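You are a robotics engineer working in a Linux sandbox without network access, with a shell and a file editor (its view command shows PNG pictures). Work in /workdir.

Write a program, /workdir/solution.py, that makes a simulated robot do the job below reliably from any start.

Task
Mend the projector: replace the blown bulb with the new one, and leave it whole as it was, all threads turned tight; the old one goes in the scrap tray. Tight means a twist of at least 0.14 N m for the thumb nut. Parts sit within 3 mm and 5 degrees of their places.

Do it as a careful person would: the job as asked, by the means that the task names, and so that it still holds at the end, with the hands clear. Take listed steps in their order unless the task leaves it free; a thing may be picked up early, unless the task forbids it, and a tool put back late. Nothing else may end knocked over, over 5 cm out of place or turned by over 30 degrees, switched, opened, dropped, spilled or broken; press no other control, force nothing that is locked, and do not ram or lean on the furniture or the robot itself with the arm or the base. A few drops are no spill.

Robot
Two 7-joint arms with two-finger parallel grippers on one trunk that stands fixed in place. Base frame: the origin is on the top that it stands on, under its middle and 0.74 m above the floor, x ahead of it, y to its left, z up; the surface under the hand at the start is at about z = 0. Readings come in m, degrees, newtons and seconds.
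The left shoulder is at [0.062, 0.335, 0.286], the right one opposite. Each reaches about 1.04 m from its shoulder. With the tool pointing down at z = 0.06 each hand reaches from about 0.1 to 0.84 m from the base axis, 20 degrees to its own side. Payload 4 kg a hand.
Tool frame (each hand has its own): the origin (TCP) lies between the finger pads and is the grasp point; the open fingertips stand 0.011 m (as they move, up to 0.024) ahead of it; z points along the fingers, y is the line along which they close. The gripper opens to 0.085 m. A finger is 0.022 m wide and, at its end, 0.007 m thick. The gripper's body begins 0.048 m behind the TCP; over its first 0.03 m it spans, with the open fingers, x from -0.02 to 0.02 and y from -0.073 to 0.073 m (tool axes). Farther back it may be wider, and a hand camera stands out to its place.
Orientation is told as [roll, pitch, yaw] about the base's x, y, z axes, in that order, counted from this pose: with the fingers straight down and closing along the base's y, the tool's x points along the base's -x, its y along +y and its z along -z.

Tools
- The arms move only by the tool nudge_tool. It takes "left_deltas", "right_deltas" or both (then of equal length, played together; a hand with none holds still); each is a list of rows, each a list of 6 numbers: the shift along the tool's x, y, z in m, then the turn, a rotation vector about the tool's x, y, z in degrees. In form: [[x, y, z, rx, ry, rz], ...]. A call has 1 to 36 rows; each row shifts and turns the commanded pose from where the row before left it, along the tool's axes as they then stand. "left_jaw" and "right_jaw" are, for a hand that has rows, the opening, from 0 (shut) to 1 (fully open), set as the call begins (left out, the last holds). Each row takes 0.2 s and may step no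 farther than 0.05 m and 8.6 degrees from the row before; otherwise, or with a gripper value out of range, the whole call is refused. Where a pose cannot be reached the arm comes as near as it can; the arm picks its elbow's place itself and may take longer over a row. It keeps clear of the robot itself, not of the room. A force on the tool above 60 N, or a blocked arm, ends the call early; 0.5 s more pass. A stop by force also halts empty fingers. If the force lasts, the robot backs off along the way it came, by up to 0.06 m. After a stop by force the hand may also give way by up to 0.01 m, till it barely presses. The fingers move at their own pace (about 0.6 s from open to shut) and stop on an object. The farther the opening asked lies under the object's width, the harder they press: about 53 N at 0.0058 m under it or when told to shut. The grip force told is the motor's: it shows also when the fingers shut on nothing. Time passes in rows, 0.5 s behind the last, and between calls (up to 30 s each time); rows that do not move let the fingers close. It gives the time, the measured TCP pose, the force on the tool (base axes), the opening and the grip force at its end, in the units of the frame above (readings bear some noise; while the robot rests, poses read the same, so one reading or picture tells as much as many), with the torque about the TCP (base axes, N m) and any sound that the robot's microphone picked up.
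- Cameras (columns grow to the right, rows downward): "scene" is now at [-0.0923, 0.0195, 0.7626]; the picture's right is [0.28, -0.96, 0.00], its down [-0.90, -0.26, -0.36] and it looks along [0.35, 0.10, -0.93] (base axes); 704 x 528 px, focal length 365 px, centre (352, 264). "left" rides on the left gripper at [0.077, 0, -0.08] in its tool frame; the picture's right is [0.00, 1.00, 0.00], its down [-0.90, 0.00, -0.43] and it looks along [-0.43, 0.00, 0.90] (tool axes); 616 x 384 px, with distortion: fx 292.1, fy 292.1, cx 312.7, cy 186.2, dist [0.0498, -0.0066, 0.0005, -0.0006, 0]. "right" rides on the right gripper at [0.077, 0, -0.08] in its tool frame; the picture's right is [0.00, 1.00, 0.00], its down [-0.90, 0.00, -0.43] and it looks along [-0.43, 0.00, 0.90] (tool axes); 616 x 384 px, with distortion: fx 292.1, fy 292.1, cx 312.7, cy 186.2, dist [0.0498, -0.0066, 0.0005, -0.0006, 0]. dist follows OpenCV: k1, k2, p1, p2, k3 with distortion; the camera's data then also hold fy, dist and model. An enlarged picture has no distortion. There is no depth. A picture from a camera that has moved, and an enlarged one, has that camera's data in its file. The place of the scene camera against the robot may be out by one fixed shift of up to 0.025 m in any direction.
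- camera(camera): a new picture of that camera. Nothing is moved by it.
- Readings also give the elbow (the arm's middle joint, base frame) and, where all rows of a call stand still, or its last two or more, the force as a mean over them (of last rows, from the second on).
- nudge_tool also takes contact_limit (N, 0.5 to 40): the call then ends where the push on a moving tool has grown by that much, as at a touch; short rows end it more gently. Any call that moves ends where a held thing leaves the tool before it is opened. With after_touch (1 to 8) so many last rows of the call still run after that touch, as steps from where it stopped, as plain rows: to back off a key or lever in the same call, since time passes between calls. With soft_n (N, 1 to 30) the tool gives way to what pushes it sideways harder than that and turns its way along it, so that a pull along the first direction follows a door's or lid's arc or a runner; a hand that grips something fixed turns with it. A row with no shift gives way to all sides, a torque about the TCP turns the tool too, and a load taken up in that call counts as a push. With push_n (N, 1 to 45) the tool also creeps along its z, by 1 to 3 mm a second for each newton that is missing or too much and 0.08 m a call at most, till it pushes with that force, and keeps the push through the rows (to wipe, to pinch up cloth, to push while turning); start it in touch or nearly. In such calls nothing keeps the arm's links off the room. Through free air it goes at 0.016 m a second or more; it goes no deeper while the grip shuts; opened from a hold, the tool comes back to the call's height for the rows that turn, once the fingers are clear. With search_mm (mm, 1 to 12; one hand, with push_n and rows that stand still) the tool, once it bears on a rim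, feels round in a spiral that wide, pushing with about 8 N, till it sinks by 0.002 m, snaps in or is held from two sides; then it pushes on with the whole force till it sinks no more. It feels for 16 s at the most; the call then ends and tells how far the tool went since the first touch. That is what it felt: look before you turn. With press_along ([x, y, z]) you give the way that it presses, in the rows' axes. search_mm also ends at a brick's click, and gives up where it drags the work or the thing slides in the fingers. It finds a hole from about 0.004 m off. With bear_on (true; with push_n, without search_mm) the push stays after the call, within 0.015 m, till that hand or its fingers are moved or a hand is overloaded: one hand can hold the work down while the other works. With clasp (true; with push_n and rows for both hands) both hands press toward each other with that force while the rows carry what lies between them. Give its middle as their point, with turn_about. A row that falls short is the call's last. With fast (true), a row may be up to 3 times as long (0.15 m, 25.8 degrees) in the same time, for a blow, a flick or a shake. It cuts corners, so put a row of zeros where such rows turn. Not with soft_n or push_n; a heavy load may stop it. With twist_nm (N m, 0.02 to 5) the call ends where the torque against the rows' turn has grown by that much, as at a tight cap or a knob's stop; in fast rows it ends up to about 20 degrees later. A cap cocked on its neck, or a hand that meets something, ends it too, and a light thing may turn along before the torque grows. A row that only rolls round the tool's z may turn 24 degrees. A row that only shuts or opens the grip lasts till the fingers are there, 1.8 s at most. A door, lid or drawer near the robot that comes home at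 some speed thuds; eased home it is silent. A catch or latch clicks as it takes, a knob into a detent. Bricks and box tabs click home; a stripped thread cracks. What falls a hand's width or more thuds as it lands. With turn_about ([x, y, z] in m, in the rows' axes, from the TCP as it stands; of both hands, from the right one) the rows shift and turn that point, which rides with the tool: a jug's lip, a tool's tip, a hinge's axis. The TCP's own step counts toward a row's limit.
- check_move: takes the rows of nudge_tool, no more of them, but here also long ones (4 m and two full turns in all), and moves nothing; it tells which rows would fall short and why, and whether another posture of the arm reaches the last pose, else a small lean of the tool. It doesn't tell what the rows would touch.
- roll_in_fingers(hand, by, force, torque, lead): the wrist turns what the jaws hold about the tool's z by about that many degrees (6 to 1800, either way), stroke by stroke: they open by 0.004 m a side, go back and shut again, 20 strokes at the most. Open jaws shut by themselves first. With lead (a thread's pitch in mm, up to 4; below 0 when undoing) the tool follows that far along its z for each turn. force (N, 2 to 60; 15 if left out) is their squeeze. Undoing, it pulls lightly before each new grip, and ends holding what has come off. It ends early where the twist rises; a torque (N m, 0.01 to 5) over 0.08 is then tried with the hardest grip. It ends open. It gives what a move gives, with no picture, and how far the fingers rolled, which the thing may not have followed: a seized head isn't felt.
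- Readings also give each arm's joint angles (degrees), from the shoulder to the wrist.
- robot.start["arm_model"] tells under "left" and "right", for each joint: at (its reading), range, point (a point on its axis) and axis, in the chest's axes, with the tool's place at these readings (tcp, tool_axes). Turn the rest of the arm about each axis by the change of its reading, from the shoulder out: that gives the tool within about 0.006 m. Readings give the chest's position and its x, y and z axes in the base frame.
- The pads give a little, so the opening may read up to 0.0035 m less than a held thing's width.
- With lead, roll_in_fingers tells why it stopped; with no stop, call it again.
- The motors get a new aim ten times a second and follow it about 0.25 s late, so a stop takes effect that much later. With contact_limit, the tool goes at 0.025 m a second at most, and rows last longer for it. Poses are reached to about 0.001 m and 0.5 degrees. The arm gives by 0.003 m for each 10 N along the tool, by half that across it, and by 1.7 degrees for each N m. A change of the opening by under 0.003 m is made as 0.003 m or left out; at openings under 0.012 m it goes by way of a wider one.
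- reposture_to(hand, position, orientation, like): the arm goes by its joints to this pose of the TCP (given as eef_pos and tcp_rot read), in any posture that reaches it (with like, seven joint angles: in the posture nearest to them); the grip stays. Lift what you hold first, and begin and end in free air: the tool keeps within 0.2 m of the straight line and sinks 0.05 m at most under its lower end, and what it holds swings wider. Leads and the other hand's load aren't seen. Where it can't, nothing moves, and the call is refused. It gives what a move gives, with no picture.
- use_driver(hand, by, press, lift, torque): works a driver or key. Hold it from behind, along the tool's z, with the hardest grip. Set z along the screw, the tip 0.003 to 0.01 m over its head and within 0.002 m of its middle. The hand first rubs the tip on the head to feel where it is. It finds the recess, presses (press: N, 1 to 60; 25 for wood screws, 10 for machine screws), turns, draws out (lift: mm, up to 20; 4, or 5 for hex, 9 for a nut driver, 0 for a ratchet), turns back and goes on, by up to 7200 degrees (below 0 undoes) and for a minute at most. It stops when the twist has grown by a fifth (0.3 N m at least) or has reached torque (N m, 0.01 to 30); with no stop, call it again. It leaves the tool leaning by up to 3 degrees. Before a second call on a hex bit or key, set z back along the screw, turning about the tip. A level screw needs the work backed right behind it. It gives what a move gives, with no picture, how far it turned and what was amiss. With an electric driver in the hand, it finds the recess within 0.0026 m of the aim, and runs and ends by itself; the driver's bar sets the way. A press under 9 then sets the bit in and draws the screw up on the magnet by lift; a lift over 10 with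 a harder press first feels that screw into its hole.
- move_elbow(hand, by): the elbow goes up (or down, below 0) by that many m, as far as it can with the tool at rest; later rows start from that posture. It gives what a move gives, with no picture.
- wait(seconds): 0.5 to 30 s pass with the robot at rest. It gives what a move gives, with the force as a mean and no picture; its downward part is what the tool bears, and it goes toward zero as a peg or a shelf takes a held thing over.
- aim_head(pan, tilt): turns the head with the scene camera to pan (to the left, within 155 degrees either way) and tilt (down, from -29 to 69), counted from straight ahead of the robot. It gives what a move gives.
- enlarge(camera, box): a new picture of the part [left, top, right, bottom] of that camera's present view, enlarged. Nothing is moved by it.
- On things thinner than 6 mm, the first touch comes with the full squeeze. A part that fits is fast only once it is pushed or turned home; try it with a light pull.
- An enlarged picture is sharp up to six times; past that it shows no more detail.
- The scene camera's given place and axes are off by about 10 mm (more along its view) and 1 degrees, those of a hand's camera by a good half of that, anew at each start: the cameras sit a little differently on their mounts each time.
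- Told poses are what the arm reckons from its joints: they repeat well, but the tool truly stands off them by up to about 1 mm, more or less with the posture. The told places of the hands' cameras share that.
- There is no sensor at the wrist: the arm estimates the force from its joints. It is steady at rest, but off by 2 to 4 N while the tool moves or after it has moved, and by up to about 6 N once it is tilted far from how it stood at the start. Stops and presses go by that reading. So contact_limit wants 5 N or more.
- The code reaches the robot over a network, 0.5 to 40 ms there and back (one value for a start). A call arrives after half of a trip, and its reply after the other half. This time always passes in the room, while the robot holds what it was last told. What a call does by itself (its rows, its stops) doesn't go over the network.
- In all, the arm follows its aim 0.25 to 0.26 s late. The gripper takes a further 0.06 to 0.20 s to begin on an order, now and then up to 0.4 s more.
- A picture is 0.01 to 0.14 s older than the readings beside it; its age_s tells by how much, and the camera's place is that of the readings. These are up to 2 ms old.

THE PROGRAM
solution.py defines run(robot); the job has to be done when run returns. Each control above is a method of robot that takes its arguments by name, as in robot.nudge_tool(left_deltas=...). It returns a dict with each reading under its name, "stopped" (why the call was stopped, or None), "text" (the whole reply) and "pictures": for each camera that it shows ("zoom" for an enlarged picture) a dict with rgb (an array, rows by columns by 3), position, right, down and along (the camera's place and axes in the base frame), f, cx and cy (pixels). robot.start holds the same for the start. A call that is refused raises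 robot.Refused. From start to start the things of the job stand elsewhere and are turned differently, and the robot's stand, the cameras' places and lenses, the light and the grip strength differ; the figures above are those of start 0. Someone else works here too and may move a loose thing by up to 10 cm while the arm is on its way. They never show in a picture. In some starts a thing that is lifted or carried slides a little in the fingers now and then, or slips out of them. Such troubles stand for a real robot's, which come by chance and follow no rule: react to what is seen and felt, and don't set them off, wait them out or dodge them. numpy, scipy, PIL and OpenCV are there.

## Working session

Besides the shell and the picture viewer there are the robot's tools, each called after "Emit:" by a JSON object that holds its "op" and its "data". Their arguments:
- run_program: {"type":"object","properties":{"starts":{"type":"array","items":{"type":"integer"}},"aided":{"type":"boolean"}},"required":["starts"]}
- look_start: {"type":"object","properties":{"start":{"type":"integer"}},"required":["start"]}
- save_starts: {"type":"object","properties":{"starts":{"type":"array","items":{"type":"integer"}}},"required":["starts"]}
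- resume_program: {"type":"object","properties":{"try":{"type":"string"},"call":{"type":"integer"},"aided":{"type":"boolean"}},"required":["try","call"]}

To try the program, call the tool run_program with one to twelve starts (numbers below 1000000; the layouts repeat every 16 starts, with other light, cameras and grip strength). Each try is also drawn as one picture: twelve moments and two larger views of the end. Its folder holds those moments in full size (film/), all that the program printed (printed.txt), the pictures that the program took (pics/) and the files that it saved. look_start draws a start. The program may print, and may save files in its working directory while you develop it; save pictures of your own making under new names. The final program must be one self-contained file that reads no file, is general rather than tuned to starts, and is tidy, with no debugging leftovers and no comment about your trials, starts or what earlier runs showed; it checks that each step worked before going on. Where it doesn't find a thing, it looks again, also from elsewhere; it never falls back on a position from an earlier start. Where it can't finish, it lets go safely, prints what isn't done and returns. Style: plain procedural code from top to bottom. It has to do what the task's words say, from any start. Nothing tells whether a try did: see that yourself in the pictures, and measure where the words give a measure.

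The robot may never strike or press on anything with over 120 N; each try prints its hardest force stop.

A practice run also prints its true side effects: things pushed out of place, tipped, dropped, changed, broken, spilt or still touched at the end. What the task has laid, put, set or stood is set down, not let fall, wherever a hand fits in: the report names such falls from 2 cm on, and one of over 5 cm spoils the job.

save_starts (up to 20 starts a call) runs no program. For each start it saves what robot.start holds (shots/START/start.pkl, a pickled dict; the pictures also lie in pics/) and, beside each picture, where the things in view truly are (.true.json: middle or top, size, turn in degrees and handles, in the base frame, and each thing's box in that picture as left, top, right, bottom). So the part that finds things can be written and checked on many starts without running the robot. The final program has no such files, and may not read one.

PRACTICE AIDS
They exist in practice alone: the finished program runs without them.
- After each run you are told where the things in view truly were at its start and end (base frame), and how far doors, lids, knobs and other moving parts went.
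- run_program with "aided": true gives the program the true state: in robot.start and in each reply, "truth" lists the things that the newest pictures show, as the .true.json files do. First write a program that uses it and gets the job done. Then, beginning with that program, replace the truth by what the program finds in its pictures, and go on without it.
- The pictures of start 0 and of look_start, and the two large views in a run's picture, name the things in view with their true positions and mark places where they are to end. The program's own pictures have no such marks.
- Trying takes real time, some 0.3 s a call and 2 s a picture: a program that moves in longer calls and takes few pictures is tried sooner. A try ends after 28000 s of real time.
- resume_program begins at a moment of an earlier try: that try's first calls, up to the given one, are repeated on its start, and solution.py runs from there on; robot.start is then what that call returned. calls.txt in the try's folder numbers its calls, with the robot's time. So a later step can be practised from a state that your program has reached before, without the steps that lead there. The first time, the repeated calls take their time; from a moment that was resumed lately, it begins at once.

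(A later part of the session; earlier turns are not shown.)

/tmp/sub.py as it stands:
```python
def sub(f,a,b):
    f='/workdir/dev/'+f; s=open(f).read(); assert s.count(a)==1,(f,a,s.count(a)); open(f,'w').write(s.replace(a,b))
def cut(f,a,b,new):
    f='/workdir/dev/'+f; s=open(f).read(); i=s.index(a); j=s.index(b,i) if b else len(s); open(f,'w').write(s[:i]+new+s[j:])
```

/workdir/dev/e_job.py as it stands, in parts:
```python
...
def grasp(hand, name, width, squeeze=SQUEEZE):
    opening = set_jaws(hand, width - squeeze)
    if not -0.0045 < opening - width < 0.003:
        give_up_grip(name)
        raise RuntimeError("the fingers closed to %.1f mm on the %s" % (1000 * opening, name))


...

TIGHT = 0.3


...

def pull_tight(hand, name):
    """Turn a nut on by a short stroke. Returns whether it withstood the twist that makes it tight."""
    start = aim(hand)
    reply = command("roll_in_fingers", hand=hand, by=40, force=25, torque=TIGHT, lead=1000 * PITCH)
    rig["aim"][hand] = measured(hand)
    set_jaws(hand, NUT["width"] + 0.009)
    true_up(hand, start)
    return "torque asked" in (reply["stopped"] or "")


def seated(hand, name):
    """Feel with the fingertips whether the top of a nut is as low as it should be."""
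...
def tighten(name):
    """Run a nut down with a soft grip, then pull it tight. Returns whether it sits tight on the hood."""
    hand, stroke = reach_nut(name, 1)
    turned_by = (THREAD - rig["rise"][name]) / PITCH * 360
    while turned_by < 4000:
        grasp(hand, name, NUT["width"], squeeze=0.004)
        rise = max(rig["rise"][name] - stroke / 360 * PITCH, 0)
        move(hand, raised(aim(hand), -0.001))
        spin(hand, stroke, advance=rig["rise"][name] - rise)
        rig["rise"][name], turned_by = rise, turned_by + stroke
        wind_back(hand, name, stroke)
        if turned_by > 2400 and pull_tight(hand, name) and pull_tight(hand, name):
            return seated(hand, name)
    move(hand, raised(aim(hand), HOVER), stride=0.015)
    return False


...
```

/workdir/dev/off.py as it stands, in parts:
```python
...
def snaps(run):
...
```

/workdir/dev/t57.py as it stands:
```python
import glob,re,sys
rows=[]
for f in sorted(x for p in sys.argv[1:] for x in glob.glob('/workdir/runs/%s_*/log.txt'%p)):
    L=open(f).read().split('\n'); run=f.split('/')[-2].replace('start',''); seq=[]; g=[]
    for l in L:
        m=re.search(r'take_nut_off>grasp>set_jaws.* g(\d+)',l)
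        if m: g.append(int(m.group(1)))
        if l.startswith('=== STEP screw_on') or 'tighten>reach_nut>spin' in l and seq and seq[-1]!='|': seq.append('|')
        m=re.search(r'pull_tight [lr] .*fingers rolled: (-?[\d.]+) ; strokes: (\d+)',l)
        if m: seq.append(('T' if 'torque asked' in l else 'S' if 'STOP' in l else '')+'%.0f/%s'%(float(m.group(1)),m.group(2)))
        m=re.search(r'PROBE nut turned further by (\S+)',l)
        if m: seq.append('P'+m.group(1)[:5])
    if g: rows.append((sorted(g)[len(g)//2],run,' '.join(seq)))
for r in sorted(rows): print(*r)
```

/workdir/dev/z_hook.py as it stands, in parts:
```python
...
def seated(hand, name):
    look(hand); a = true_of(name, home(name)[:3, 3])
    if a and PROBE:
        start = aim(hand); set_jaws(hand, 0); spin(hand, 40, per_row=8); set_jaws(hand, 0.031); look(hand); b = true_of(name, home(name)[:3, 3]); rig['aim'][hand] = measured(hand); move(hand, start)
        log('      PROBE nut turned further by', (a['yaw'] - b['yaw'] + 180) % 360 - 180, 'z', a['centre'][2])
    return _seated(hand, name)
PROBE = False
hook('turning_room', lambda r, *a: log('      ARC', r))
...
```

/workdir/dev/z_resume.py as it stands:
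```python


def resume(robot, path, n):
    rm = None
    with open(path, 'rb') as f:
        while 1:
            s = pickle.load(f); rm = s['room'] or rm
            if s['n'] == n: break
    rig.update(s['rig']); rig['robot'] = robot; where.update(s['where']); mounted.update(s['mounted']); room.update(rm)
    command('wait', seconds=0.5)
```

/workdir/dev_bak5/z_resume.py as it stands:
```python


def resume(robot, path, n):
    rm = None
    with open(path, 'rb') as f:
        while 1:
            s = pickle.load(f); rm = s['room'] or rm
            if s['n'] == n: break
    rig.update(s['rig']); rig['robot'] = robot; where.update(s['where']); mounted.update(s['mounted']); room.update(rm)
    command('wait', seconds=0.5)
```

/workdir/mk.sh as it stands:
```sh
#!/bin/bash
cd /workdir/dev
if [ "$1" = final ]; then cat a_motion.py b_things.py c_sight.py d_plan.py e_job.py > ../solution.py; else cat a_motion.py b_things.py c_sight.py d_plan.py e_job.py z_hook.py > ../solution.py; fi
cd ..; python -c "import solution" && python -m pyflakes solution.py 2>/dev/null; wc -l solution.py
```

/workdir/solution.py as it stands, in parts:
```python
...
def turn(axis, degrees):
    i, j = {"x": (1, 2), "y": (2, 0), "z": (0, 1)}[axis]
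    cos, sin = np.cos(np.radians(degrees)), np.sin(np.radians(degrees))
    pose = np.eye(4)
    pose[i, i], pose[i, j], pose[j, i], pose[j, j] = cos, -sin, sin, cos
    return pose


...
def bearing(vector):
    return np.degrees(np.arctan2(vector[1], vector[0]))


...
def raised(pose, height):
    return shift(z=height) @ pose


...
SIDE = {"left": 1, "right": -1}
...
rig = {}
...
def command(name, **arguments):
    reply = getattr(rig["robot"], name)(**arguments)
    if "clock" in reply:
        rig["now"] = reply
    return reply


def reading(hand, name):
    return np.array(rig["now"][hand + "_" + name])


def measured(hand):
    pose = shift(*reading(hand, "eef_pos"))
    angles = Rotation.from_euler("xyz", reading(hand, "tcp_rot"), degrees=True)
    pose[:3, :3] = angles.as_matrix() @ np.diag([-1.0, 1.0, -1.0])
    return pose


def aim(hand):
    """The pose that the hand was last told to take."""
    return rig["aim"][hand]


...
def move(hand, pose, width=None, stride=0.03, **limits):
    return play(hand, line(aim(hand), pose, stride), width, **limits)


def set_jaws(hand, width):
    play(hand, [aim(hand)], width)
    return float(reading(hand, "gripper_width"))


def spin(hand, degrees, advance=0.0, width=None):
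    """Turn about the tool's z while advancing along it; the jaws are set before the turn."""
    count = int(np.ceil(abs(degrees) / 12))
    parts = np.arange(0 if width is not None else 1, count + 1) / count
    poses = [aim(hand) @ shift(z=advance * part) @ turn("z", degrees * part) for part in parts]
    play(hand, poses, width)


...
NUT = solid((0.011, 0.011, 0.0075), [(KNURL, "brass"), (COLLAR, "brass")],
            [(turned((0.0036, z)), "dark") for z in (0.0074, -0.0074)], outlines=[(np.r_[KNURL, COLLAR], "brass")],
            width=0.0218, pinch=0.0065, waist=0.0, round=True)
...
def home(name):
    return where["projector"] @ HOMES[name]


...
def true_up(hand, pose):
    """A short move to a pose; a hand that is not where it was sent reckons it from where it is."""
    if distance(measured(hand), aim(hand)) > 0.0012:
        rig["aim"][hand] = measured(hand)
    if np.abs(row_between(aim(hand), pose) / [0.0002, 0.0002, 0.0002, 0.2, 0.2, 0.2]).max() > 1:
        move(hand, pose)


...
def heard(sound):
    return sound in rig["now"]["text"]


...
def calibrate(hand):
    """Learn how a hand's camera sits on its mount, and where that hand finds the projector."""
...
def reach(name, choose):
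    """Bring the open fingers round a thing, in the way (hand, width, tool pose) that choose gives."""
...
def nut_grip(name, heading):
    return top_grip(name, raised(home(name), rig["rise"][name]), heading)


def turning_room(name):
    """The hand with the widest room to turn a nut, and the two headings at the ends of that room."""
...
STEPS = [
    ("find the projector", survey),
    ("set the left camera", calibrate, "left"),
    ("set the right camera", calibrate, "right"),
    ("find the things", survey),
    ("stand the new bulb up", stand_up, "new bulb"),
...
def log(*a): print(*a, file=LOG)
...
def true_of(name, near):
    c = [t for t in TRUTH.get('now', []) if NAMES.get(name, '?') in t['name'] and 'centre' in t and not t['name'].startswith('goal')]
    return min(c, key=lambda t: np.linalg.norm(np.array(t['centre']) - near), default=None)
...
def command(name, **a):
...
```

```bash
cd /workdir && for f in $(grep -l "^NUT " runs/*/log.txt); do echo $f; grep "^NUT " $f | grep -v "open+" | sed -E 's/ F \[[^]]*\]//; s/M \[[^,]*,[^,]*, ([^]]*)\]/M\1/; s/the twist at the wrist rose to the torque asked for/T/; s/stopped in row//; s/ z [0-9.]+//; s/ w[0-9.]+//; s/; the commanded.*//; s/\| None \[\]//; s/NUT //; s/  +/ /g' | cut -c1-70 | paste -sd';' | cut -c1-2100; done | head -8
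```

```text
runs/017_start0/log.txt
start hand -47.3 nut -90.0 M0.02 g0 ;grip hand -47.6 nut -90.0 M0.06 g53 ;undo hand -45.0 nut -88.0 M-0.24 g53 ;undo hand -41.9 nut -85.0 M-0.18 g53 ;undo hand -38.9 nut -82.0 M-0.17 g53 ;undo hand -35.8 nut -79.0 M-0.14 g53 ;undo hand -32.8 nut -76.0 M-0.19 g52 ;undo hand -29.7 nut -73.0 M-0.16 g52 ;undo hand -26.8 nut -70.0 M-0.16 g53 ;undo hand -23.7 nut -67.0 M-0.09 g53 ;undo hand -20.7 nut -64.0 M-0.11 g53 ;undo hand -17.7 nut -61.0 M-0.09 g53 ;tighten hand -20.7 nut -64.0 M0.01 g53 ;tighten hand -23.5 nut -67.0 M-0.03 g53 ;tighten hand -26.7 nut -70.0 M-0.09 g53 ;tighten hand -29.5 nut -73.0 M-0.06 g53 ;tighten hand -32.3 nut -76.0 M-0.07 g53 ;tighten hand -35.5 nut -79.0 M-0.11 g53 ;tighten hand -38.7 nut -82.0 M-0.1 g53 ;tighten hand -41.5 nut -85.0 M-0.05 g52 ;tighten hand -44.3 nut -88.0 M-0.07 g53 ;tighten hand -47.5 nut -91.0 M-0.17 g52 ;tighten hand -50.1 nut -94.0 M0.0 g53 ;tighten hand -53.0 nut -96.0 M0.07 g53 ;tighten hand -55.9 nut -99.0 M0.15 g53 ;tighten hand -58.8 nut -101.0 M0.23 g53 ;tighten hand -61.7 nut -103.0 M0.43 g53 ;tighten hand -64.9 nut -106.0 M0.34 g53 ;waited hand -65.3 nut -106.0 M0.28 g52 ;opened hand -48.1 nut -106.0 M-0.23 g0 ;loosened hand 21.9 nut -54.0 M-0.02 g53 ;soft hand -147.4 nut -98.0 M0.13 g24 ;opened hand -47.8 nut -98.0 M-0.11 g0 ;loosened hand 22.2 nut -27.0 M-0.14 g52 ;grip hand 12.3 nut -3.0 M0.03 g53 ;tw0.15/4 hand -82.2 nut -95.0 M0.13 g53 ;opened hand -48.2 nut -95.0 M-0.2 g2 ;loosened hand 21.4 nut -25.0 M-0.1 g53 ;grip hand 12.6 nut -10.0 M0.08 g53 ;tw0.25/4 hand -82.3 nut -98.0 M0.17 g53 ;opened hand -47.9 nut -98.0 M-0.07 g1 ;loosened hand 22.1 nut -26.0 M-0.11 g53 ;grip hand 12.2 nut 30.0 M-0.18 g52 ;tw0.25/12 hand -41.7 nut -25.0 M-0.08 g52 | 6 (left hand): the torque ;opened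 hand -47.4 nut -25.0 M-0.08 g0 ;loosened hand 22.7 nut 40.0 M-0.03 g53 ;grip hand 11.9 nut 60.0 M0.01 g53 ;tw0.35/4 hand -82.6 nut -36.0 M-0.12 g53 ;opened hand -47.6 nut -36.0 M-0.12 g0 ;loosened hand 22.4 nut 35.0 M-0.2 g52 ;roll hand -118.0 nut -104.0 M-0.04 g0 | T ['fingers rolled: 114.0', 's;hardslip hand -106.9 nut -113.0 M0
runs/017_start5/log.txt
start hand 65.1 nut 90.0 M0.13 g0 ;grip hand 65.3 nut 90.0 M-0.11 g44 ;undo hand 67.8 nut 92.0 M-0.08 g44 ;undo hand 71.0 nut 95.0 M0.15 g44 ;undo hand 74.0 nut 98.0 M0.17 g44 ;undo hand 77.1 nut 101.0 M0.12 g44 ;undo hand 80.1 nut 104.0 M0.17 g43 ;undo hand 82.9 nut 107.0 M0.11 g44 ;undo hand 86.0 nut 110.0 M0.05 g44 ;undo hand 89.0 nut 113.0 M0.08 g44 ;undo hand 92.2 nut 116.0 M0.13 g44 ;undo hand 94.9 nut 119.0 M0.07 g44 ;tighten hand 91.9 nut 116.0 M0.12 g44 ;tighten hand 89.2 nut 113.0 M0.1 g44 ;tighten hand 86.2 nut 110.0 M0.15 g43 ;tighten hand 83.0 nut 107.0 M0.06 g44 ;tighten hand 80.1 nut 104.0 M0.1 g44 ;tighten hand 77.0 nut 101.0 M0.12 g44 ;tighten hand 74.2 nut 98.0 M0.19 g44 ;tighten hand 71.3 nut 95.0 M0.21 g44 ;tighten hand 68.2 nut 92.0 M0.16 g44 ;tighten hand 65.3 nut 89.0 M0.25 g44 ;tighten hand 62.4 nut 87.0 M0.27 g44 ;tighten hand 59.5 nut 84.0 M0.35 g44 ;tighten hand 56.7 nut 81.0 M0.46 g44 ;tighten hand 53.9 nut 78.0 M0.46 g44 ;tighten hand 50.7 nut 78.0 M0.45 g44 ;tighten hand 47.4 nut 78.0 M0.43 g44 ;waited hand 47.0 nut 78.0 M0.39 g44 ;opened hand 65.5 nut 78.0 M0.12 g0 ;loosened hand 135.8 nut 148.0 M0.04 g44 ;soft hand -34.5 nut 83.0 M0.14 g17 ;opened hand 65.3 nut 83.0 M0.11 g0 ;loosened hand 135.3 nut 152.0 M0.05 g44 ;grip hand 125.3 nut 152.0 M-0.04 g44 ;tw0.15/4 hand 113.8 nut 141.0 M0.01 g44 | 5 (right hand): the torque g;opened hand 65.2 nut 141.0 M0.17 g0 ;loosened hand 135.3 nut -149.0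 M0.11 g43 ;grip hand 125.5 nut -149.0 M0.09 g45 ;tw0.25/4 hand 30.3 nut 115.0 M0.08 g44 ;opened hand 65.5 nut 115.0 M0.17 g0 ;loosened hand 135.6 nut -175.0 M0.02 g44 ;grip hand 124.9 nut -175.0 M0.25 g44 ;tw0.25/12 hand 30.3 nut 90.0 M0.21 g43 ;opened hand 65.5 nut 90.0 M0.09 g0 ;loosened hand 135.4 nut 160.0 M0.11 g44 ;grip hand 125.3 nut 161.0 M-0.01 g44 ;tw0.35/4 hand 35.5 nut 81.0 M-0.16 g44 | 24 (right hand): the torque g;opened hand 65.1 nut 81.0 M0.13 g0 ;loosened hand 135.5 nut 151.0 M0.04 g43 ;roll hand -5.2 nut 75.0 M0.03 g0 | T ['fingers rolled: 69.0', 'strokes;hardslip hand 5.8 nut 68.0 M0.24 g43 ;end hand 65.0 nut 68.0 M0.12 g0 
runs/017_start7/log.txt
start hand -87.6 nut 90.0 M0.05 g0 ;grip hand -87.4 nut 90.0 M-0.38 g42 ;undo hand -84.9 nut 93.0 M-0.19 g43 ;undo hand -81.8 nut 95.0 M-0.21 g43 ;undo hand -78.7 nut 99.0 M-0.27 g43 ;undo hand -75.8 nut 101.0 M-0.12 g42 ;undo hand -72.7 nut 105.0 M-0.2 g43 ;undo hand -69.6 nut 108.0 M-0.3 g43 ;undo hand -66.6 nut 110.0 M-0.15 g43 ;undo hand -63.8 nut 113.0 M-0.39 g43 ;undo hand -60.8 nut 116.0 M-0.29 g42 ;undo hand -57.7 nut 119.0 M-0.29 g43 ;tighten hand -60.4 nut 117.0 M-0.12 g42 ;tighten hand -63.5 nut 113.0 M-0.06 g43 ;tighten hand -66.3 nut 111.0 M0.01 g43 ;tighten hand -69.4 nut 107.0 M-0.1 g43 ;tighten hand -72.5 nut 104.0 M-0.15 g43 ;tighten hand -75.7 nut 101.0 M-0.1 g42 ;tighten hand -78.5 nut 98.0 M-0.1 g43 ;tighten hand -81.6 nut 95.0 M-0.07 g42 ;tighten hand -84.4 nut 92.0 M-0.13 g43 ;tighten hand -87.4 nut 90.0 M-0.01 g43 ;tighten hand -90.0 nut 87.0 M0.03 g43 ;tighten hand -93.2 nut 84.0 M0.15 g43 ;tighten hand -95.9 nut 82.0 M0.24 g42 ;tighten hand -99.3 nut 82.0 M0.06 g43 ;tighten hand -102.1 nut 81.0 M-0.01 g43 ;tighten hand -105.2 nut 81.0 M0.15 g43 ;waited hand -105.5 nut 81.0 M0.12 g43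 ;opened hand -87.4 nut 81.0 M-0.06 g0 ;loosened hand -17.8 nut 149.0 M-0.25 g43 ;soft hand 172.7 nut 84.0 M-0.08 g20 ;opened hand -87.6 nut 84.0 M-0.07 g0 ;loosened hand -17.4 nut 150.0 M-0.04 g43 ;grip hand -27.5 nut 150.0 M0.09 g43 ;tw0.15/4 hand -114.7 nut 80.0 M-0.24 g43 | 24 (left hand): the torque ;opened hand -87.1 nut 80.0 M-0.13 g0 ;loosened hand -17.5 nut 148.0 M-0.11 g43 ;grip hand -27.6 nut 148.0 M-0.21 g42 ;tw0.25/4 hand -42.1 nut 134.0 M-0.05 g43 | 5 (left hand): the torque g;opened hand -87.7 nut 134.0 M-0.08 g0 ;loosened hand -17.6 nut -156.0 M-0.13 g43 ;grip hand -27.6 nut -156.0 M-0.25 g43 ;tw0.25/12 hand -122.6 nut 109.0 M-0.21 g43 ;opened hand -87.3 nut 109.0 M-0.09 g0 ;loosened hand -17.9 nut 178.0 M-0.29 g43 ;grip hand -27.1 nut -175.0 M-0.24 g43 ;tw0.35/4 hand -48.4 nut 164.0 M0.1 g43 | 6 (left hand): the torque gre;opened hand -87.3 nut 164.0 M0.0 g0 ;loosened hand -17.6 nut -126.0 M-0.11 g42 ;roll hand -178.1 nut 80.0 M-0.29 g0 | T ['fi
runs/017_start9/log.txt
start hand 60.8 nut 90.0 M0.01 g0 ;grip hand 61.2 nut 90.0 M0.07 g48 ;undo hand 64.0 nut 93.0 M0.14 g48 ;undo hand 67.0 nut 96.0 M0.11 g47 ;undo hand 69.9 nut 99.0 M-0.04 g47 ;undo hand 72.9 nut 101.0 M0.05 g48 ;undo hand 76.1 nut 105.0 M0.05 g47 ;undo hand 78.9 nut 107.0 M0.06 g48 ;undo hand 81.8 nut 110.0 M0.0 g48 ;undo hand 85.1 nut 114.0 M0.05 g48 ;undo hand 88.0 nut 116.0 M0.03 g48 ;undo hand 91.1 nut 119.0 M-0.01 g47 ;tighten hand 88.0 nut 116.0 M-0.01 g48 ;tighten hand 85.3 nut 114.0 M0.1 g48 ;tighten hand 82.3 nut 111.0 M0.09 g48 ;tighten hand 79.1 nut 107.0 M0.15 g48 ;tighten hand 76.3 nut 105.0 M0.15 g48 ;tighten hand 73.2 nut 102.0 M-0.04 g48 ;tighten hand 70.1 nut 99.0 M0.1 g48 ;tighten hand 67.3 nut 96.0 M0.18 g48 ;tighten hand 64.4 nut 93.0 M-0.12 g49 ;tighten hand 61.4 nut 90.0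 M-0.02 g48 ;tighten hand 58.4 nut 87.0 M-0.07 g48 ;tighten hand 55.5 nut 84.0 M-0.04 g48 ;tighten hand 52.6 nut 82.0 M0.26 g48 ;tighten hand 49.7 nut 81.0 M0.29 g48 ;tighten hand 46.5 nut 81.0 M0.21 g48 ;tighten hand 43.5 nut 81.0 M0.11 g48 ;waited hand 43.2 nut 81.0 M0.12 g48 ;opened hand 61.1 nut 81.0 M0.11 g0 ;loosened hand 131.1 nut 148.0 M0.03 g48 ;soft hand -39.1 nut 86.0 M0.1 g18 ;opened hand 61.5 nut 86.0 M0.05 g0 ;loosened hand 131.5 nut 150.0 M-0.04 g48 ;grip hand 120.9 nut 150.0 M0.03 g48 ;tw0.15/4 hand 65.4 nut 94.0 M0.19 g48 | 15 (right hand): the torque gr;opened hand 61.4 nut 94.0 M0.04 g0 ;loosened hand 131.5 nut 164.0 M0.03 g48 ;grip hand 121.1 nut 165.0 M0.09 g48 ;tw0.25/4 hand 31.7 nut 78.0 M-0.15 g48 | 24 (right hand): the torque g;opened hand 61.0 nut 78.0 M0.05 g0 ;loosened hand 131.1 nut 146.0 M-0.05 g48 ;grip hand 121.3 nut 146.0 M0.02 g48 ;tw0.25/12 hand 58.2 nut 80.0 M-0.09 g48 | 6 (right hand): the torque g;opened hand 61.3 nut 80.0 M-0.01 g0 ;loosened hand 131.5 nut 148.0 M0.01 g48 ;grip hand 121.3 nut 148.0 M0.09 g48 ;tw0.35/4 hand 28.3 nut 76.0 M-0.01 g47 | 24 (right hand): the torque g;opened hand 61.2 nut 76.0 M0.08 g0 ;loosened hand 131.3 nut 145.0 M-0.04 g48 ;roll hand 41.5 nut 86.0 M-0.08 g0 | T ['fingers rolled: 41.0', 'stroke;hardslip hand
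```

```bash
cd /workdir && sed -n 626,632p runs/027_start136/calls.txt && grep "pic .*tighten" runs/027_start136/log.txt | head -3 && cat > dev/z_twist.py <<'EOF'


def run(robot):
    resume(robot, '/workdir/runs/027_start136/snaps.pkl', NUMBER)
    hand, name = 'right', 'rear nut'
    rig['aim'] = {h: measured(h) for h in SIDE}; rig['rise'][name] = 0.0
    start = nut_grip(name, bearing(aim(hand)[:3, 0]))
    def yaw():
        r = robot.camera(camera=hand); TRUTH['now'] = r.get('truth') or []
        t = true_of(name, home(name)[:3, 3]); return t and round(t['yaw'])
    def pull(force, torque, at):
        r = command('roll_in_fingers', hand=hand, by=40, force=force, torque=torque, lead=1.0)
        rig['aim'][hand] = measured(hand); set_jaws(hand, NUT['width'] + 0.009); true_up(hand, at)
        rolled = [l.split(':')[1].strip() for l in r['text'].split('\n') if l.startswith(('fingers rolled', 'strokes'))]
        return ('T' if 'torque asked' in (r['stopped'] or '') else '') + '%.0f/%s' % (float(rolled[0]), rolled[1]) + ('!' if 'crack' in r['text'] else '')
    def undo(count):
        for _ in range(count):
            spin(hand, 160, width=NUT['width'] + 0.009); set_jaws(hand, 0); spin(hand, -160, advance=-0.0004); set_jaws(hand, NUT['width'] + 0.009); true_up(hand, raised(start, 0.001))
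    print('yaw', yaw())
    for force, torque in ((25, .2), (35, .2), (25, .24), (35, .24), (60, .24), (35, .3), (60, .3)):
        undo(3); y0 = yaw()
        free = [pull(force, torque, raised(start, 0.001)) for _ in range(8)]; y1 = yaw()
        for _ in range(2):
            set_jaws(hand, NUT['width'] - 0.004); spin(hand, 160, advance=0.0004); spin(hand, -160, width=NUT['width'] + 0.009); true_up(hand, start)
        y2 = yaw(); out = []
        for k in range(7):
            out.append(pull(force, torque, start))
            if k in (0, 1, 6): out.append('(%s)' % yaw())
        print(force, torque, 'free', y0, *free, y1, '| soft', y2, *out)
EOF
n=$(grep "pic .*tighten" runs/027_start136/log.txt | sed -n 2p | awk '{print $2}'); echo $n; ./mk.sh && cat dev/z_resume.py dev/z_twist.py | sed "s/NUMBER/$n/" >> solution.py && python -c "import solution"
```

```text
626 1278.6 s nudge_tool
627 1279.3 s nudge_tool
628 1282.6 s nudge_tool
629 1286.4 s nudge_tool
630 1287.1 s nudge_tool
631 1293.4 s roll_in_fingers
632 1294.7 s nudge_tool
   pic 76 camera right screw_on>tighten>reach_nut>reach>look
   pic 77 camera right screw_on>tighten>seated>look
   pic 98 camera right screw_on>tighten>reach_nut>reach>look
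77
2027 solution.py
```

Emit:
{"op": "resume_program", "data": {"try": "027_start136", "call": 630, "aided": true}}

```text
start 136: the program ran to its end; ended at 2766 s after 520 calls; force stops 0; side effects: none; picture: runs/028_start136/film.png
truly, at the start (base frame, m): lamp hood middle [0.2, 0.185, 0.113], turned 90.0 degrees; new bulb middle [0.319, 0.08, 0.013], turned -147.0 degrees; thumb nut middle [0.22, 0.14, 0.155], turned 90.0 degrees; thumb nut middle [0.18, 0.23, 0.155], turned 90.0 degrees; proj scrap top [0.23, -0.156, 0.004], turned 116.0 degrees; slide projector middle [0.2, 0.136, 0.08], turned 90.0 degrees; scrap tray middle [0.23, -0.156, 0.014], turned 116.0 degrees
truly, at the end (base frame, m): lamp hood middle [0.198, 0.185, 0.113], turned 91.0 degrees; new bulb middle [0.197, 0.193, 0.108], turned 50.0 degrees; thumb nut middle [0.218, 0.141, 0.155], turned 60.0 degrees; thumb nut middle [0.176, 0.23, 0.155], turned -131.0 degrees; blown bulb middle [0.239, -0.141, 0.016], turned -49.0 degrees; proj scrap top [0.23, -0.156, 0.004], turned 116.0 degrees; slide projector middle [0.198, 0.136, 0.08], turned 91.0 degrees; bulb holder middle [0.21, 0.395, 0.009], turned 90.0 degrees; leaflet middle [-0.13, 0.281, 0.133], turned 98.0 degrees; scrap tray middle [0.23, -0.156, 0.014], turned 116.0 degrees
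yaw -124
25 0.2 free -4 40/1 40/1 40/1 40/1 40/1 40/1 40/1 40/1 34 | soft -121 T2/2 (-123) T1/2 (-116) T11/2 T20/2 T21/2 T21/2 T21/2 (-131)
35 0.2 free -28 40/1 40/1 40/1 40/1 40/1 40/1 40/1 40/1 11 | soft -121 T2/2 (-122) T1/2 (-116) T8/2 T1/2 T1/2 T2/2 T1/2 (-116)
25 0.24 free 7 40/1 40/1 40/1 40/1 40/1 40/1 40/1 40/1 46 | soft -123 T12/2 (-120) T17/2 (-127) T20/2 T21/2 40/2 T22/2 40/1 (-132)
35 0.24 free -29 40/1 40/1 40/1 40/1 40/1 40/1 40/1 40/1 10 | soft -121 T1/2 (-124) T17/2 (-126) T0/2 40/2 T0/2 T0/2 T0/2 (-130)
60 0.24 free -28 40/1 40/1 40/1 40/1 40/1 40/1 40/1 40/1 12 | soft -121 T21/2 (-130) T21/2 (-130) 40/2 T27/2 T1/2 T27/2 40/1 (-132)
35 0.3 free -49 40/1 40/1 40/1 40/1 40/1 40/1 40/1 40/1 -9 | soft -121 40/2 (-129) 40/1 (-130) 40/1 40/2 T22/2 40/1 40/1 (-133)
60 0.3 free -75 40/1 40/1 40/1 40/1 40/1 40/1 40/1 40/1 -38 | soft -121 T2/2 (-126) T21/2 (-129) 40/1 40/2 T0/2 40/1 40/2 (-131)
```

```bash
cd /workdir && cat > dev/x_nut2.py <<'EOF'


def experiment():
    name = 'front nut'; W = NUT['width']
    hand, low, high = turning_room(name)
    reach(name, lambda: (hand, W, nut_grip(name, (low + high) / 2)))
    mid = aim(hand); Y0 = []; crack = []
    def yaw():
        r = rig['robot'].camera(camera=hand); TRUTH['now'] = r.get('truth') or []
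        y = true_of(name, home(name)[:3, 3])['yaw']; Y0.append(y); return round((Y0[0] - y + 180) % 360 - 180)
    def back(by=0):
        if heard('crack'): crack.append(1)
        set_jaws(hand, W + 0.009); rig['aim'][hand] = measured(hand); move(hand, mid @ turn('z', by))
    def pull(torque):
        r = command('roll_in_fingers', hand=hand, by=40, force=25, torque=torque, lead=1.0); back()
        return ('T' if 'torque asked' in (r['stopped'] or '') else 'n') + str(yaw())
    def hard(by, start=0):
        back(start); set_jaws(hand, 0); g = reading(hand, 'grasp_force'); spin(hand, by); back(); return 'H%d' % yaw()
    def soft(off):
        back(35); set_jaws(hand, 0); spin(hand, -70); back(-70 + off); set_jaws(hand, W - 0.004); spin(hand, 140); back(); return 'soft%d' % yaw()
    yaw(); set_jaws(hand, 0); print('grip', reading(hand, 'grasp_force'))
    print(soft(0), pull(.3), pull(.3), hard(45), '|', soft(4), pull(.3), pull(.3), hard(45), '|', soft(8), pull(.2), hard(45, 3), hard(45), '|', soft(2), pull(.2), hard(30, 7), '|', soft(6), pull(.2), hard(60, 11))
    print(*[hard(140, -70 + k) for k in range(6)], 'cracks', len(crack), soft(0))
    move(hand, raised(aim(hand), 0.06))
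def cal1(): calibrate(turning_room('front nut')[0])
STEPS[:] = [('a', survey), ('b', cal1), ('c', experiment)]
def attempt(action, *a):
    try: action(*a); return True
    except Exception: log(traceback.format_exc()); print(traceback.format_exc()[-250:]); raise SystemExit(0)
EOF
./mk.sh && cat dev/x_nut2.py >> solution.py && python -c "import solution"; python dev/t57.py 019 | grep P | cut -c1-120
```

```text
2027 solution.py
40 019_74 | T2/2 T2/2 P2.0 | T17/2 T20/2 P4.0
41 019_67 | T2/2 T11/2 P1.0 | 40/1 40/1 40/1 40/1 40/1 40/1 40/1 40/1
42 019_71 | 40/1 T2/2 T2/2 P0.0 | 40/2 T1/2 T2/2 P0.0
42 019_76 | 40/2 T1/2 T1/2 P1.0 | T2/2 T21/2 P2.0
47 019_68 | T14/2 T21/2 P3.0 | T2/2 T12/2 P13.0
49 019_70 | T2/2 40/2 T2/2 T7/2 P1.0 | T1/2 T17/2 P4.0
50 019_66 | T1/2 T1/2 P0.0 | T8/2 T17/2 P8.0
52 019_65 | T1/2 T1/2 P5.0 | 40/1 T1/2 T1/2 P1.0
52 019_72 | 40/1 T2/2 T1/2 P1.0 | T8/2 T11/2 P11.0
53 019_78 | T1/2 T1/2 P0.0 | T10/2 T17/2 P4.0
```

Emit:
{"op": "run_program", "data": {"starts": [103,114,117,108,100,140], "aided": true}}

```text
start 103: the program ran to its end; ended at 356 s after 218 calls; force stops 0; side effects: none; picture: runs/029_start103/film.png
truly, at the start (base frame, m): lamp hood middle [0.2, -0.015, 0.113], turned 90.0 degrees; new bulb middle [0.109, 0.146, 0.013], turned 90.0 degrees; thumb nut middle [0.22, -0.06, 0.155], turned 90.0 degrees; thumb nut middle [0.18, 0.03, 0.155], turned 90.0 degrees; proj scrap top [0.271, -0.322, 0.004], turned 96.0 degrees; scrap tray middle [0.271, -0.322, 0.014], turned 96.0 degrees; slide projector middle [0.2, -0.064, 0.08], turned 90.0 degrees; bulb holder middle [0.21, 0.195, 0.009], turned 90.0 degrees
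truly, at the end (base frame, m): lamp hood middle [0.2, -0.015, 0.113], turned 90.0 degrees; new bulb middle [0.109, 0.146, 0.013], turned 90.0 degrees; thumb nut middle [0.22, -0.06, 0.155], turned 39.0 degrees; thumb nut middle [0.18, 0.03, 0.155], turned 90.0 degrees; proj scrap top [0.271, -0.322, 0.004], turned 96.0 degrees; slide projector middle [0.2, -0.064, 0.08], turned 90.0 degrees; bulb holder middle [0.21, 0.195, 0.009], turned 90.0 degrees; scrap tray middle [0.271, -0.322, 0.014], turned 96.0 degrees; leaflet middle [-0.175, -0.037, 0.133], turned 95.0 degrees
grip 53.4
soft4 n18 T19 H21 | soft6 n18 T19 H21 | soft4 T18 H21 H22 | soft7 T13 H16 | soft5 n18 H21
H22 H23 H24 H25 H25 H52 cracks 0 soft51
The projector is mended.

start 114: the program ran to its end; ended at 349 s after 218 calls; force stops 0; side effects: none; picture: runs/029_start114/film.png
truly, at the start (base frame, m): lamp hood middle [0.15, 0.135, 0.113], turned 90.0 degrees; new bulb middle [0.3, 0.177, 0.013], turned 114.0 degrees; thumb nut middle [0.17, 0.09, 0.155], turned 90.0 degrees; thumb nut middle [0.13, 0.18, 0.155], turned 90.0 degrees; proj scrap top [0.064, -0.166, 0.004], turned 99.0 degrees; slide projector middle [0.15, 0.086, 0.08], turned 90.0 degrees
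truly, at the end (base frame, m): lamp hood middle [0.15, 0.135, 0.113], turned 90.0 degrees; new bulb middle [0.3, 0.177, 0.013], turned 114.0 degrees; thumb nut middle [0.17, 0.09, 0.155], turned 82.0 degrees; thumb nut middle [0.13, 0.18, 0.155], turned 90.0 degrees; proj scrap top [0.064, -0.166, 0.004], turned 99.0 degrees; slide projector middle [0.15, 0.086, 0.08], turned 90.0 degrees; bulb holder middle [0.16, 0.345, 0.009], turned 90.0 degrees; scrap tray middle [0.064, -0.166, 0.014], turned 99.0 degrees; leaflet middle [-0.224, 0.168, 0.133], turned 83.0 degrees
grip 53.1
soft6 T16 T18 H21 | soft7 T20 T20 H21 | soft7 T16 H21 H22 | soft6 T10 H17 | soft7 T17 H21
H22 H23 H23 H24 H25 H26 cracks 0 soft8
The projector is mended.

start 117: the program ran to its end; ended at 352 s after 219 calls; force stops 0; side effects: none; picture: runs/029_start117/film.png
truly, at the start (base frame, m): lamp hood middle [0.15, 0.135, 0.113], turned 90.0 degrees; new bulb middle [0.229, 0.41, 0.013], turned 51.0 degrees; thumb nut middle [0.17, 0.09, 0.155], turned 90.0 degrees; thumb nut middle [0.13, 0.18, 0.155], turned 90.0 degrees; proj scrap top [0.214, -0.193, 0.004], turned 82.0 degrees; slide projector middle [0.15, 0.086, 0.08], turned 90.0 degrees; scrap tray middle [0.214, -0.193, 0.014], turned 82.0 degrees; bulb holder middle [0.16, 0.345, 0.009], turned 90.0 degrees
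truly, at the end (base frame, m): lamp hood middle [0.15, 0.135, 0.113], turned 90.0 degrees; new bulb middle [0.229, 0.41, 0.013], turned 51.0 degrees; thumb nut middle [0.17, 0.09, 0.155], turned 84.0 degrees; thumb nut middle [0.13, 0.18, 0.155], turned 90.0 degrees; proj scrap top [0.214, -0.193, 0.004], turned 82.0 degrees; slide projector middle [0.15, 0.086, 0.08], turned 90.0 degrees; bulb holder middle [0.16, 0.345, 0.009], turned 90.0 degrees; scrap tray middle [0.214, -0.193, 0.014], turned 82.0 degrees; leaflet middle [-0.185, 0.216, 0.133], turned 90.0 degrees
grip 51.4
soft4 T17 T18 H20 | soft4 T18 T20 H21 | soft6 T18 H21 H21 | soft6 T11 H17 | soft7 T12 H21
H22 H22 H23 H24 H25 H25 cracks 0 soft6
The projector is mended.

start 108: the program ran to its end; ended at 346 s after 217 calls; force stops 0; side effects: none; picture: runs/029_start108/film.png
truly, at the start (base frame, m): lamp hood middle [0.15, -0.035, 0.113], turned -90.0 degrees; new bulb middle [0.126, -0.183, 0.013], turned 13.0 degrees; thumb nut middle [0.13, 0.01, 0.155], turned -90.0 degrees; thumb nut middle [0.17, -0.08, 0.155], turned -90.0 degrees; proj scrap top [0.202, 0.254, 0.004], turned -93.0 degrees; leaflet middle [0.47, 0.09, 0.133], turned -86.0 degrees; slide projector middle [0.15, 0.014, 0.08], turned -90.0 degrees; scrap tray middle [0.202, 0.254, 0.014], turned -93.0 degrees; bulb holder middle [0.14, -0.245, 0.009], turned -90.0 degrees
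truly, at the end (base frame, m): lamp hood middle [0.15, -0.035, 0.113], turned -90.0 degrees; new bulb middle [0.126, -0.183, 0.013], turned 13.0 degrees; thumb nut middle [0.13, 0.01, 0.155], turned -98.0 degrees; thumb nut middle [0.17, -0.08, 0.155], turned -90.0 degrees; proj scrap top [0.202, 0.254, 0.004], turned -93.0 degrees; slide projector middle [0.15, 0.014, 0.08], turned -90.0 degrees; scrap tray middle [0.202, 0.254, 0.014], turned -93.0 degrees; bulb holder middle [0.14, -0.245, 0.009], turned -90.0 degrees; leaflet middle [0.47, 0.09, 0.133], turned -86.0 degrees
grip 48.6
soft8 T14 T18 H20 | soft8 T14 T6 H20 | soft9 T6 H20 H20 | soft7 T7 H20 | soft9 T9 H20
H21 H21 H22 H23 H24 H24 cracks 0 soft8
The projector is mended.

start 100: the program ran to its end; ended at 354 s after 216 calls; force stops 0; side effects: none; picture: runs/029_start100/film.png
truly, at the start (base frame, m): lamp hood middle [0.15, -0.035, 0.113], turned -90.0 degrees; new bulb middle [0.004, -0.144, 0.013], turned 100.0 degrees; thumb nut middle [0.13, 0.01, 0.155], turned -90.0 degrees; thumb nut middle [0.17, -0.08, 0.155], turned -90.0 degrees; proj scrap top [0.211, 0.302, 0.004], turned -66.0 degrees; leaflet middle [0.482, -0.09, 0.133], turned -109.0 degrees
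truly, at the end (base frame, m): lamp hood middle [0.15, -0.035, 0.113], turned -90.0 degrees; new bulb middle [0.004, -0.144, 0.013], turned 100.0 degrees; thumb nut middle [0.13, 0.01, 0.155], turned -113.0 degrees; thumb nut middle [0.17, -0.08, 0.155], turned -90.0 degrees; proj scrap top [0.211, 0.302, 0.004], turned -66.0 degrees; slide projector middle [0.15, 0.014, 0.08], turned -90.0 degrees; bulb holder middle [0.14, -0.245, 0.009], turned -90.0 degrees; scrap tray middle [0.211, 0.302, 0.014], turned -66.0 degrees; leaflet middle [0.482, -0.09, 0.133], turned -109.0 degrees
grip 37.9
soft8 n18 T18 H18 | soft9 n18 T18 H18 | soft9 T16 H18 H18 | soft8 T15 H17 | soft11 T15 H18
H19 H20 H21 H22 H23 H24 cracks 0 soft23
The projector is mended.

start 140: the program ran to its end; ended at 350 s after 216 calls; force stops 0; side effects: none; picture: runs/029_start140/film.png
truly, at the start (base frame, m): lamp hood middle [0.15, -0.035, 0.113], turned -90.0 degrees; new bulb middle [0.126, -0.183, 0.013], turned 13.0 degrees; thumb nut middle [0.13, 0.01, 0.155], turned -90.0 degrees; thumb nut middle [0.17, -0.08, 0.155], turned -90.0 degrees; proj scrap top [0.202, 0.254, 0.004], turned -93.0 degrees; leaflet middle [0.47, 0.09, 0.133], turned -86.0 degrees; bulb holder middle [0.14, -0.245, 0.009], turned -90.0 degrees
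truly, at the end (base frame, m): lamp hood middle [0.15, -0.035, 0.113], turned -90.0 degrees; new bulb middle [0.126, -0.183, 0.013], turned 13.0 degrees; thumb nut middle [0.13, 0.01, 0.155], turned -114.0 degrees; thumb nut middle [0.17, -0.08, 0.155], turned -90.0 degrees; proj scrap top [0.202, 0.254, 0.004], turned -93.0 degrees; slide projector middle [0.15, 0.014, 0.08], turned -90.0 degrees; bulb holder middle [0.14, -0.245, 0.009], turned -90.0 degrees; scrap tray middle [0.202, 0.254, 0.014], turned -93.0 degrees; leaflet middle [0.47, 0.09, 0.133], turned -86.0 degrees
grip 40.9
soft7 T14 T18 H19 | soft8 T15 T18 H20 | soft9 T18 H19 H19 | soft10 T16 H18 | soft8 T16 H20
H21 H21 H22 H23 H24 H25 cracks 0 soft24
The projector is mended.
```

```bash
cd /workdir && grep -v "pic " runs/029_start103/log.txt | tail -22 | sed -E 's/ q\[[^]]*\]//; s/  +/ /g; s/experiment>//' | cut -c1-170; grep -ho "heard[^;]*\|sound[^;]*\|microphone[^;]*" runs/029_*/log.txt runs/02[57]_*/log.txt | cut -c1-60 | sort | uniq -c | sort -rn | head
```

```text
 321.6 hard>back l [217.9, -59.9, 174.2] [0.1, -0.1, 158.2] F[0, 2, -1] M-0.11 w30.8 g0 
 322.7 hard>set_jaws l [218.1, -59.8, 174.2] [-0.2, -0.1, 158.2] F[0, 3, 1] M-0.24 w21.9 g54 
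 325.6 hard>spin l [218.4, -60.6, 174.7] [-0.2, -0.1, 18.5] F[2, -3, -1] M0.12 w21.3 g54 
 326.6 hard>back>set_jaws l [218.1, -60.1, 174.5] [-0.1, 0.0, 18.0] F[0, 0, -1] M-0.20 w31.3 g0 
 329.1 hard>back l [218.7, -60.1, 174.5] [0.2, -0.1, 92.3] F[1, 1, -1] M-0.21 w31.3 g0 
 329.9 hard>back>set_jaws l [218.6, -60.1, 174.1] [0.2, -0.1, 92.1] F[1, 1, -1] M-0.21 w31.3 g0 
 332.3 hard>back l [217.8, -60.1, 173.6] [0.1, -0.1, 157.6] F[0, 0, -2] M-0.13 w31.3 g0 
 333.4 hard>set_jaws l [218.1, -59.4, 173.6] [0.0, 0.2, 157.3] F[1, 1, -1] M-0.15 w21.9 g54 
 336.4 hard>spin l [218.6, -60.4, 172.4] [0.1, -0.1, 17.9] F[2, 0, -2] M0.19 w21.6 g54 
 337.4 hard>back>set_jaws l [218.0, -60.4, 174.0] [0.0, -0.1, 17.3] F[0, 0, -1] M-0.21 w31.3 g0 
 339.9 hard>back l [218.3, -59.9, 174.0] [0.0, -0.1, 92.0] F[0, 0, -1] M-0.21 w31.3 g0 
 340.6 soft>back>set_jaws l [218.3, -59.9, 173.9] [0.0, -0.1, 92.0] F[0, -1, -1] M-0.21 w31.3 g0 
 342.1 soft>back l [217.8, -60.5, 174.1] [-0.2, 0.0, 57.0] F[0, -1, -2] M-0.17 w31.3 g0 
 343.3 soft>set_jaws l [218.9, -61.2, 174.1] [-0.2, 0.0, 56.9] F[2, -2, 0] M-0.33 w21.6 g53 
 345.0 soft>spin l [219.0, -59.6, 173.4] [-0.2, -0.1, 126.6] F[3, 1, -1] M-0.47 w21.9 g54 
 346.1 soft>back>set_jaws l [218.1, -60.5, 174.5] [0.1, 0.3, 127.1] F[0, -1, -2] M-0.25 w30.5 g0 
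 347.6 soft>back l [218.7, -60.4, 173.9] [0.0, -0.1, 162.2] F[1, 1, -2] M-0.20 w30.5 g0 
 348.6 soft>set_jaws l [218.8, -60.0, 173.9] [-0.1, -0.1, 162.3] F[1, 2, -2] M-0.28 w21.9 g19 
 351.5 soft>spin l [218.2, -60.6, 172.8] [0.1, -0.2, 22.4] F[1, -2, 0] M-0.03 w21.3 g17 
 352.4 soft>back>set_jaws l [218.4, -59.6, 174.0] [0.1, -0.2, 22.3] F[1, 0, -1] M-0.20 w30.5 g0 
 354.7 soft>back l [217.7, -60.4, 173.8] [0.2, -0.2, 92.2] F[1, 0, -1] M-0.17 w30.5 g0 
 355.8 experiment l [218.4, -60.8, 234.5] [0.2, -0.2, 92.1] F[0, 0, 0] M-0.14 w30.5 g0 
     24 heard: snap
     24 heard: pop
      6 heard: thud
      1 heard: thud, thud, thud, thud
```

```bash
cd /workdir && cat > /tmp/ed.py <<'EOF'
exec(open('/tmp/sub.py').read())
sub('e_job.py','TIGHT = 0.3\n','TIGHT = 0.2\n')
sub('e_job.py','''def pull_tight(hand, name):
    """Turn a nut on by a short stroke. Returns whether it withstood the twist that makes it tight."""
''','''def resists(hand):
    """Turn a nut on by a short stroke. Returns whether it withstood the twist that makes it tight."""
''')
sub('e_job.py','''    """Run a nut down with a soft grip, then pull it tight. Returns whether it sits tight on the hood."""
''','''    """Run a nut down with a soft grip till it resists, then pull it tight with a firm grip till the
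    fingers slide on it. Returns whether it sits tight on the hood."""
''')
sub('e_job.py','''        if turned_by > 2400 and pull_tight(hand, name) and pull_tight(hand, name):
            return seated(hand, name)
''','''        if turned_by > 2400 and resists(hand) and resists(hand):
            grasp(hand, name, NUT["width"], squeeze=NUT["width"])
            spin(hand, 40)
            set_jaws(hand, NUT["width"] + 0.009)
            return seated(hand, name)
''')
EOF
python /tmp/ed.py && sed -i 's/pull_tight \[lr\]/(?:pull_tight|resists) [lr]/' dev/t57.py && sed -i 's/spin(hand, 40, per_row=8)/spin(hand, 40)/; s/^PROBE = False/PROBE = True/' dev/z_hook.py && ./mk.sh && grep -n "pull_tight" solution.py; sed -n '/^TIGHT/,/^def take_nut_off/p' dev/e_job.py | head -5
```

```text
2031 solution.py
TIGHT = 0.2


def nut_grip(name, heading):
    return top_grip(name, raised(home(name), rig["rise"][name]), heading)
```

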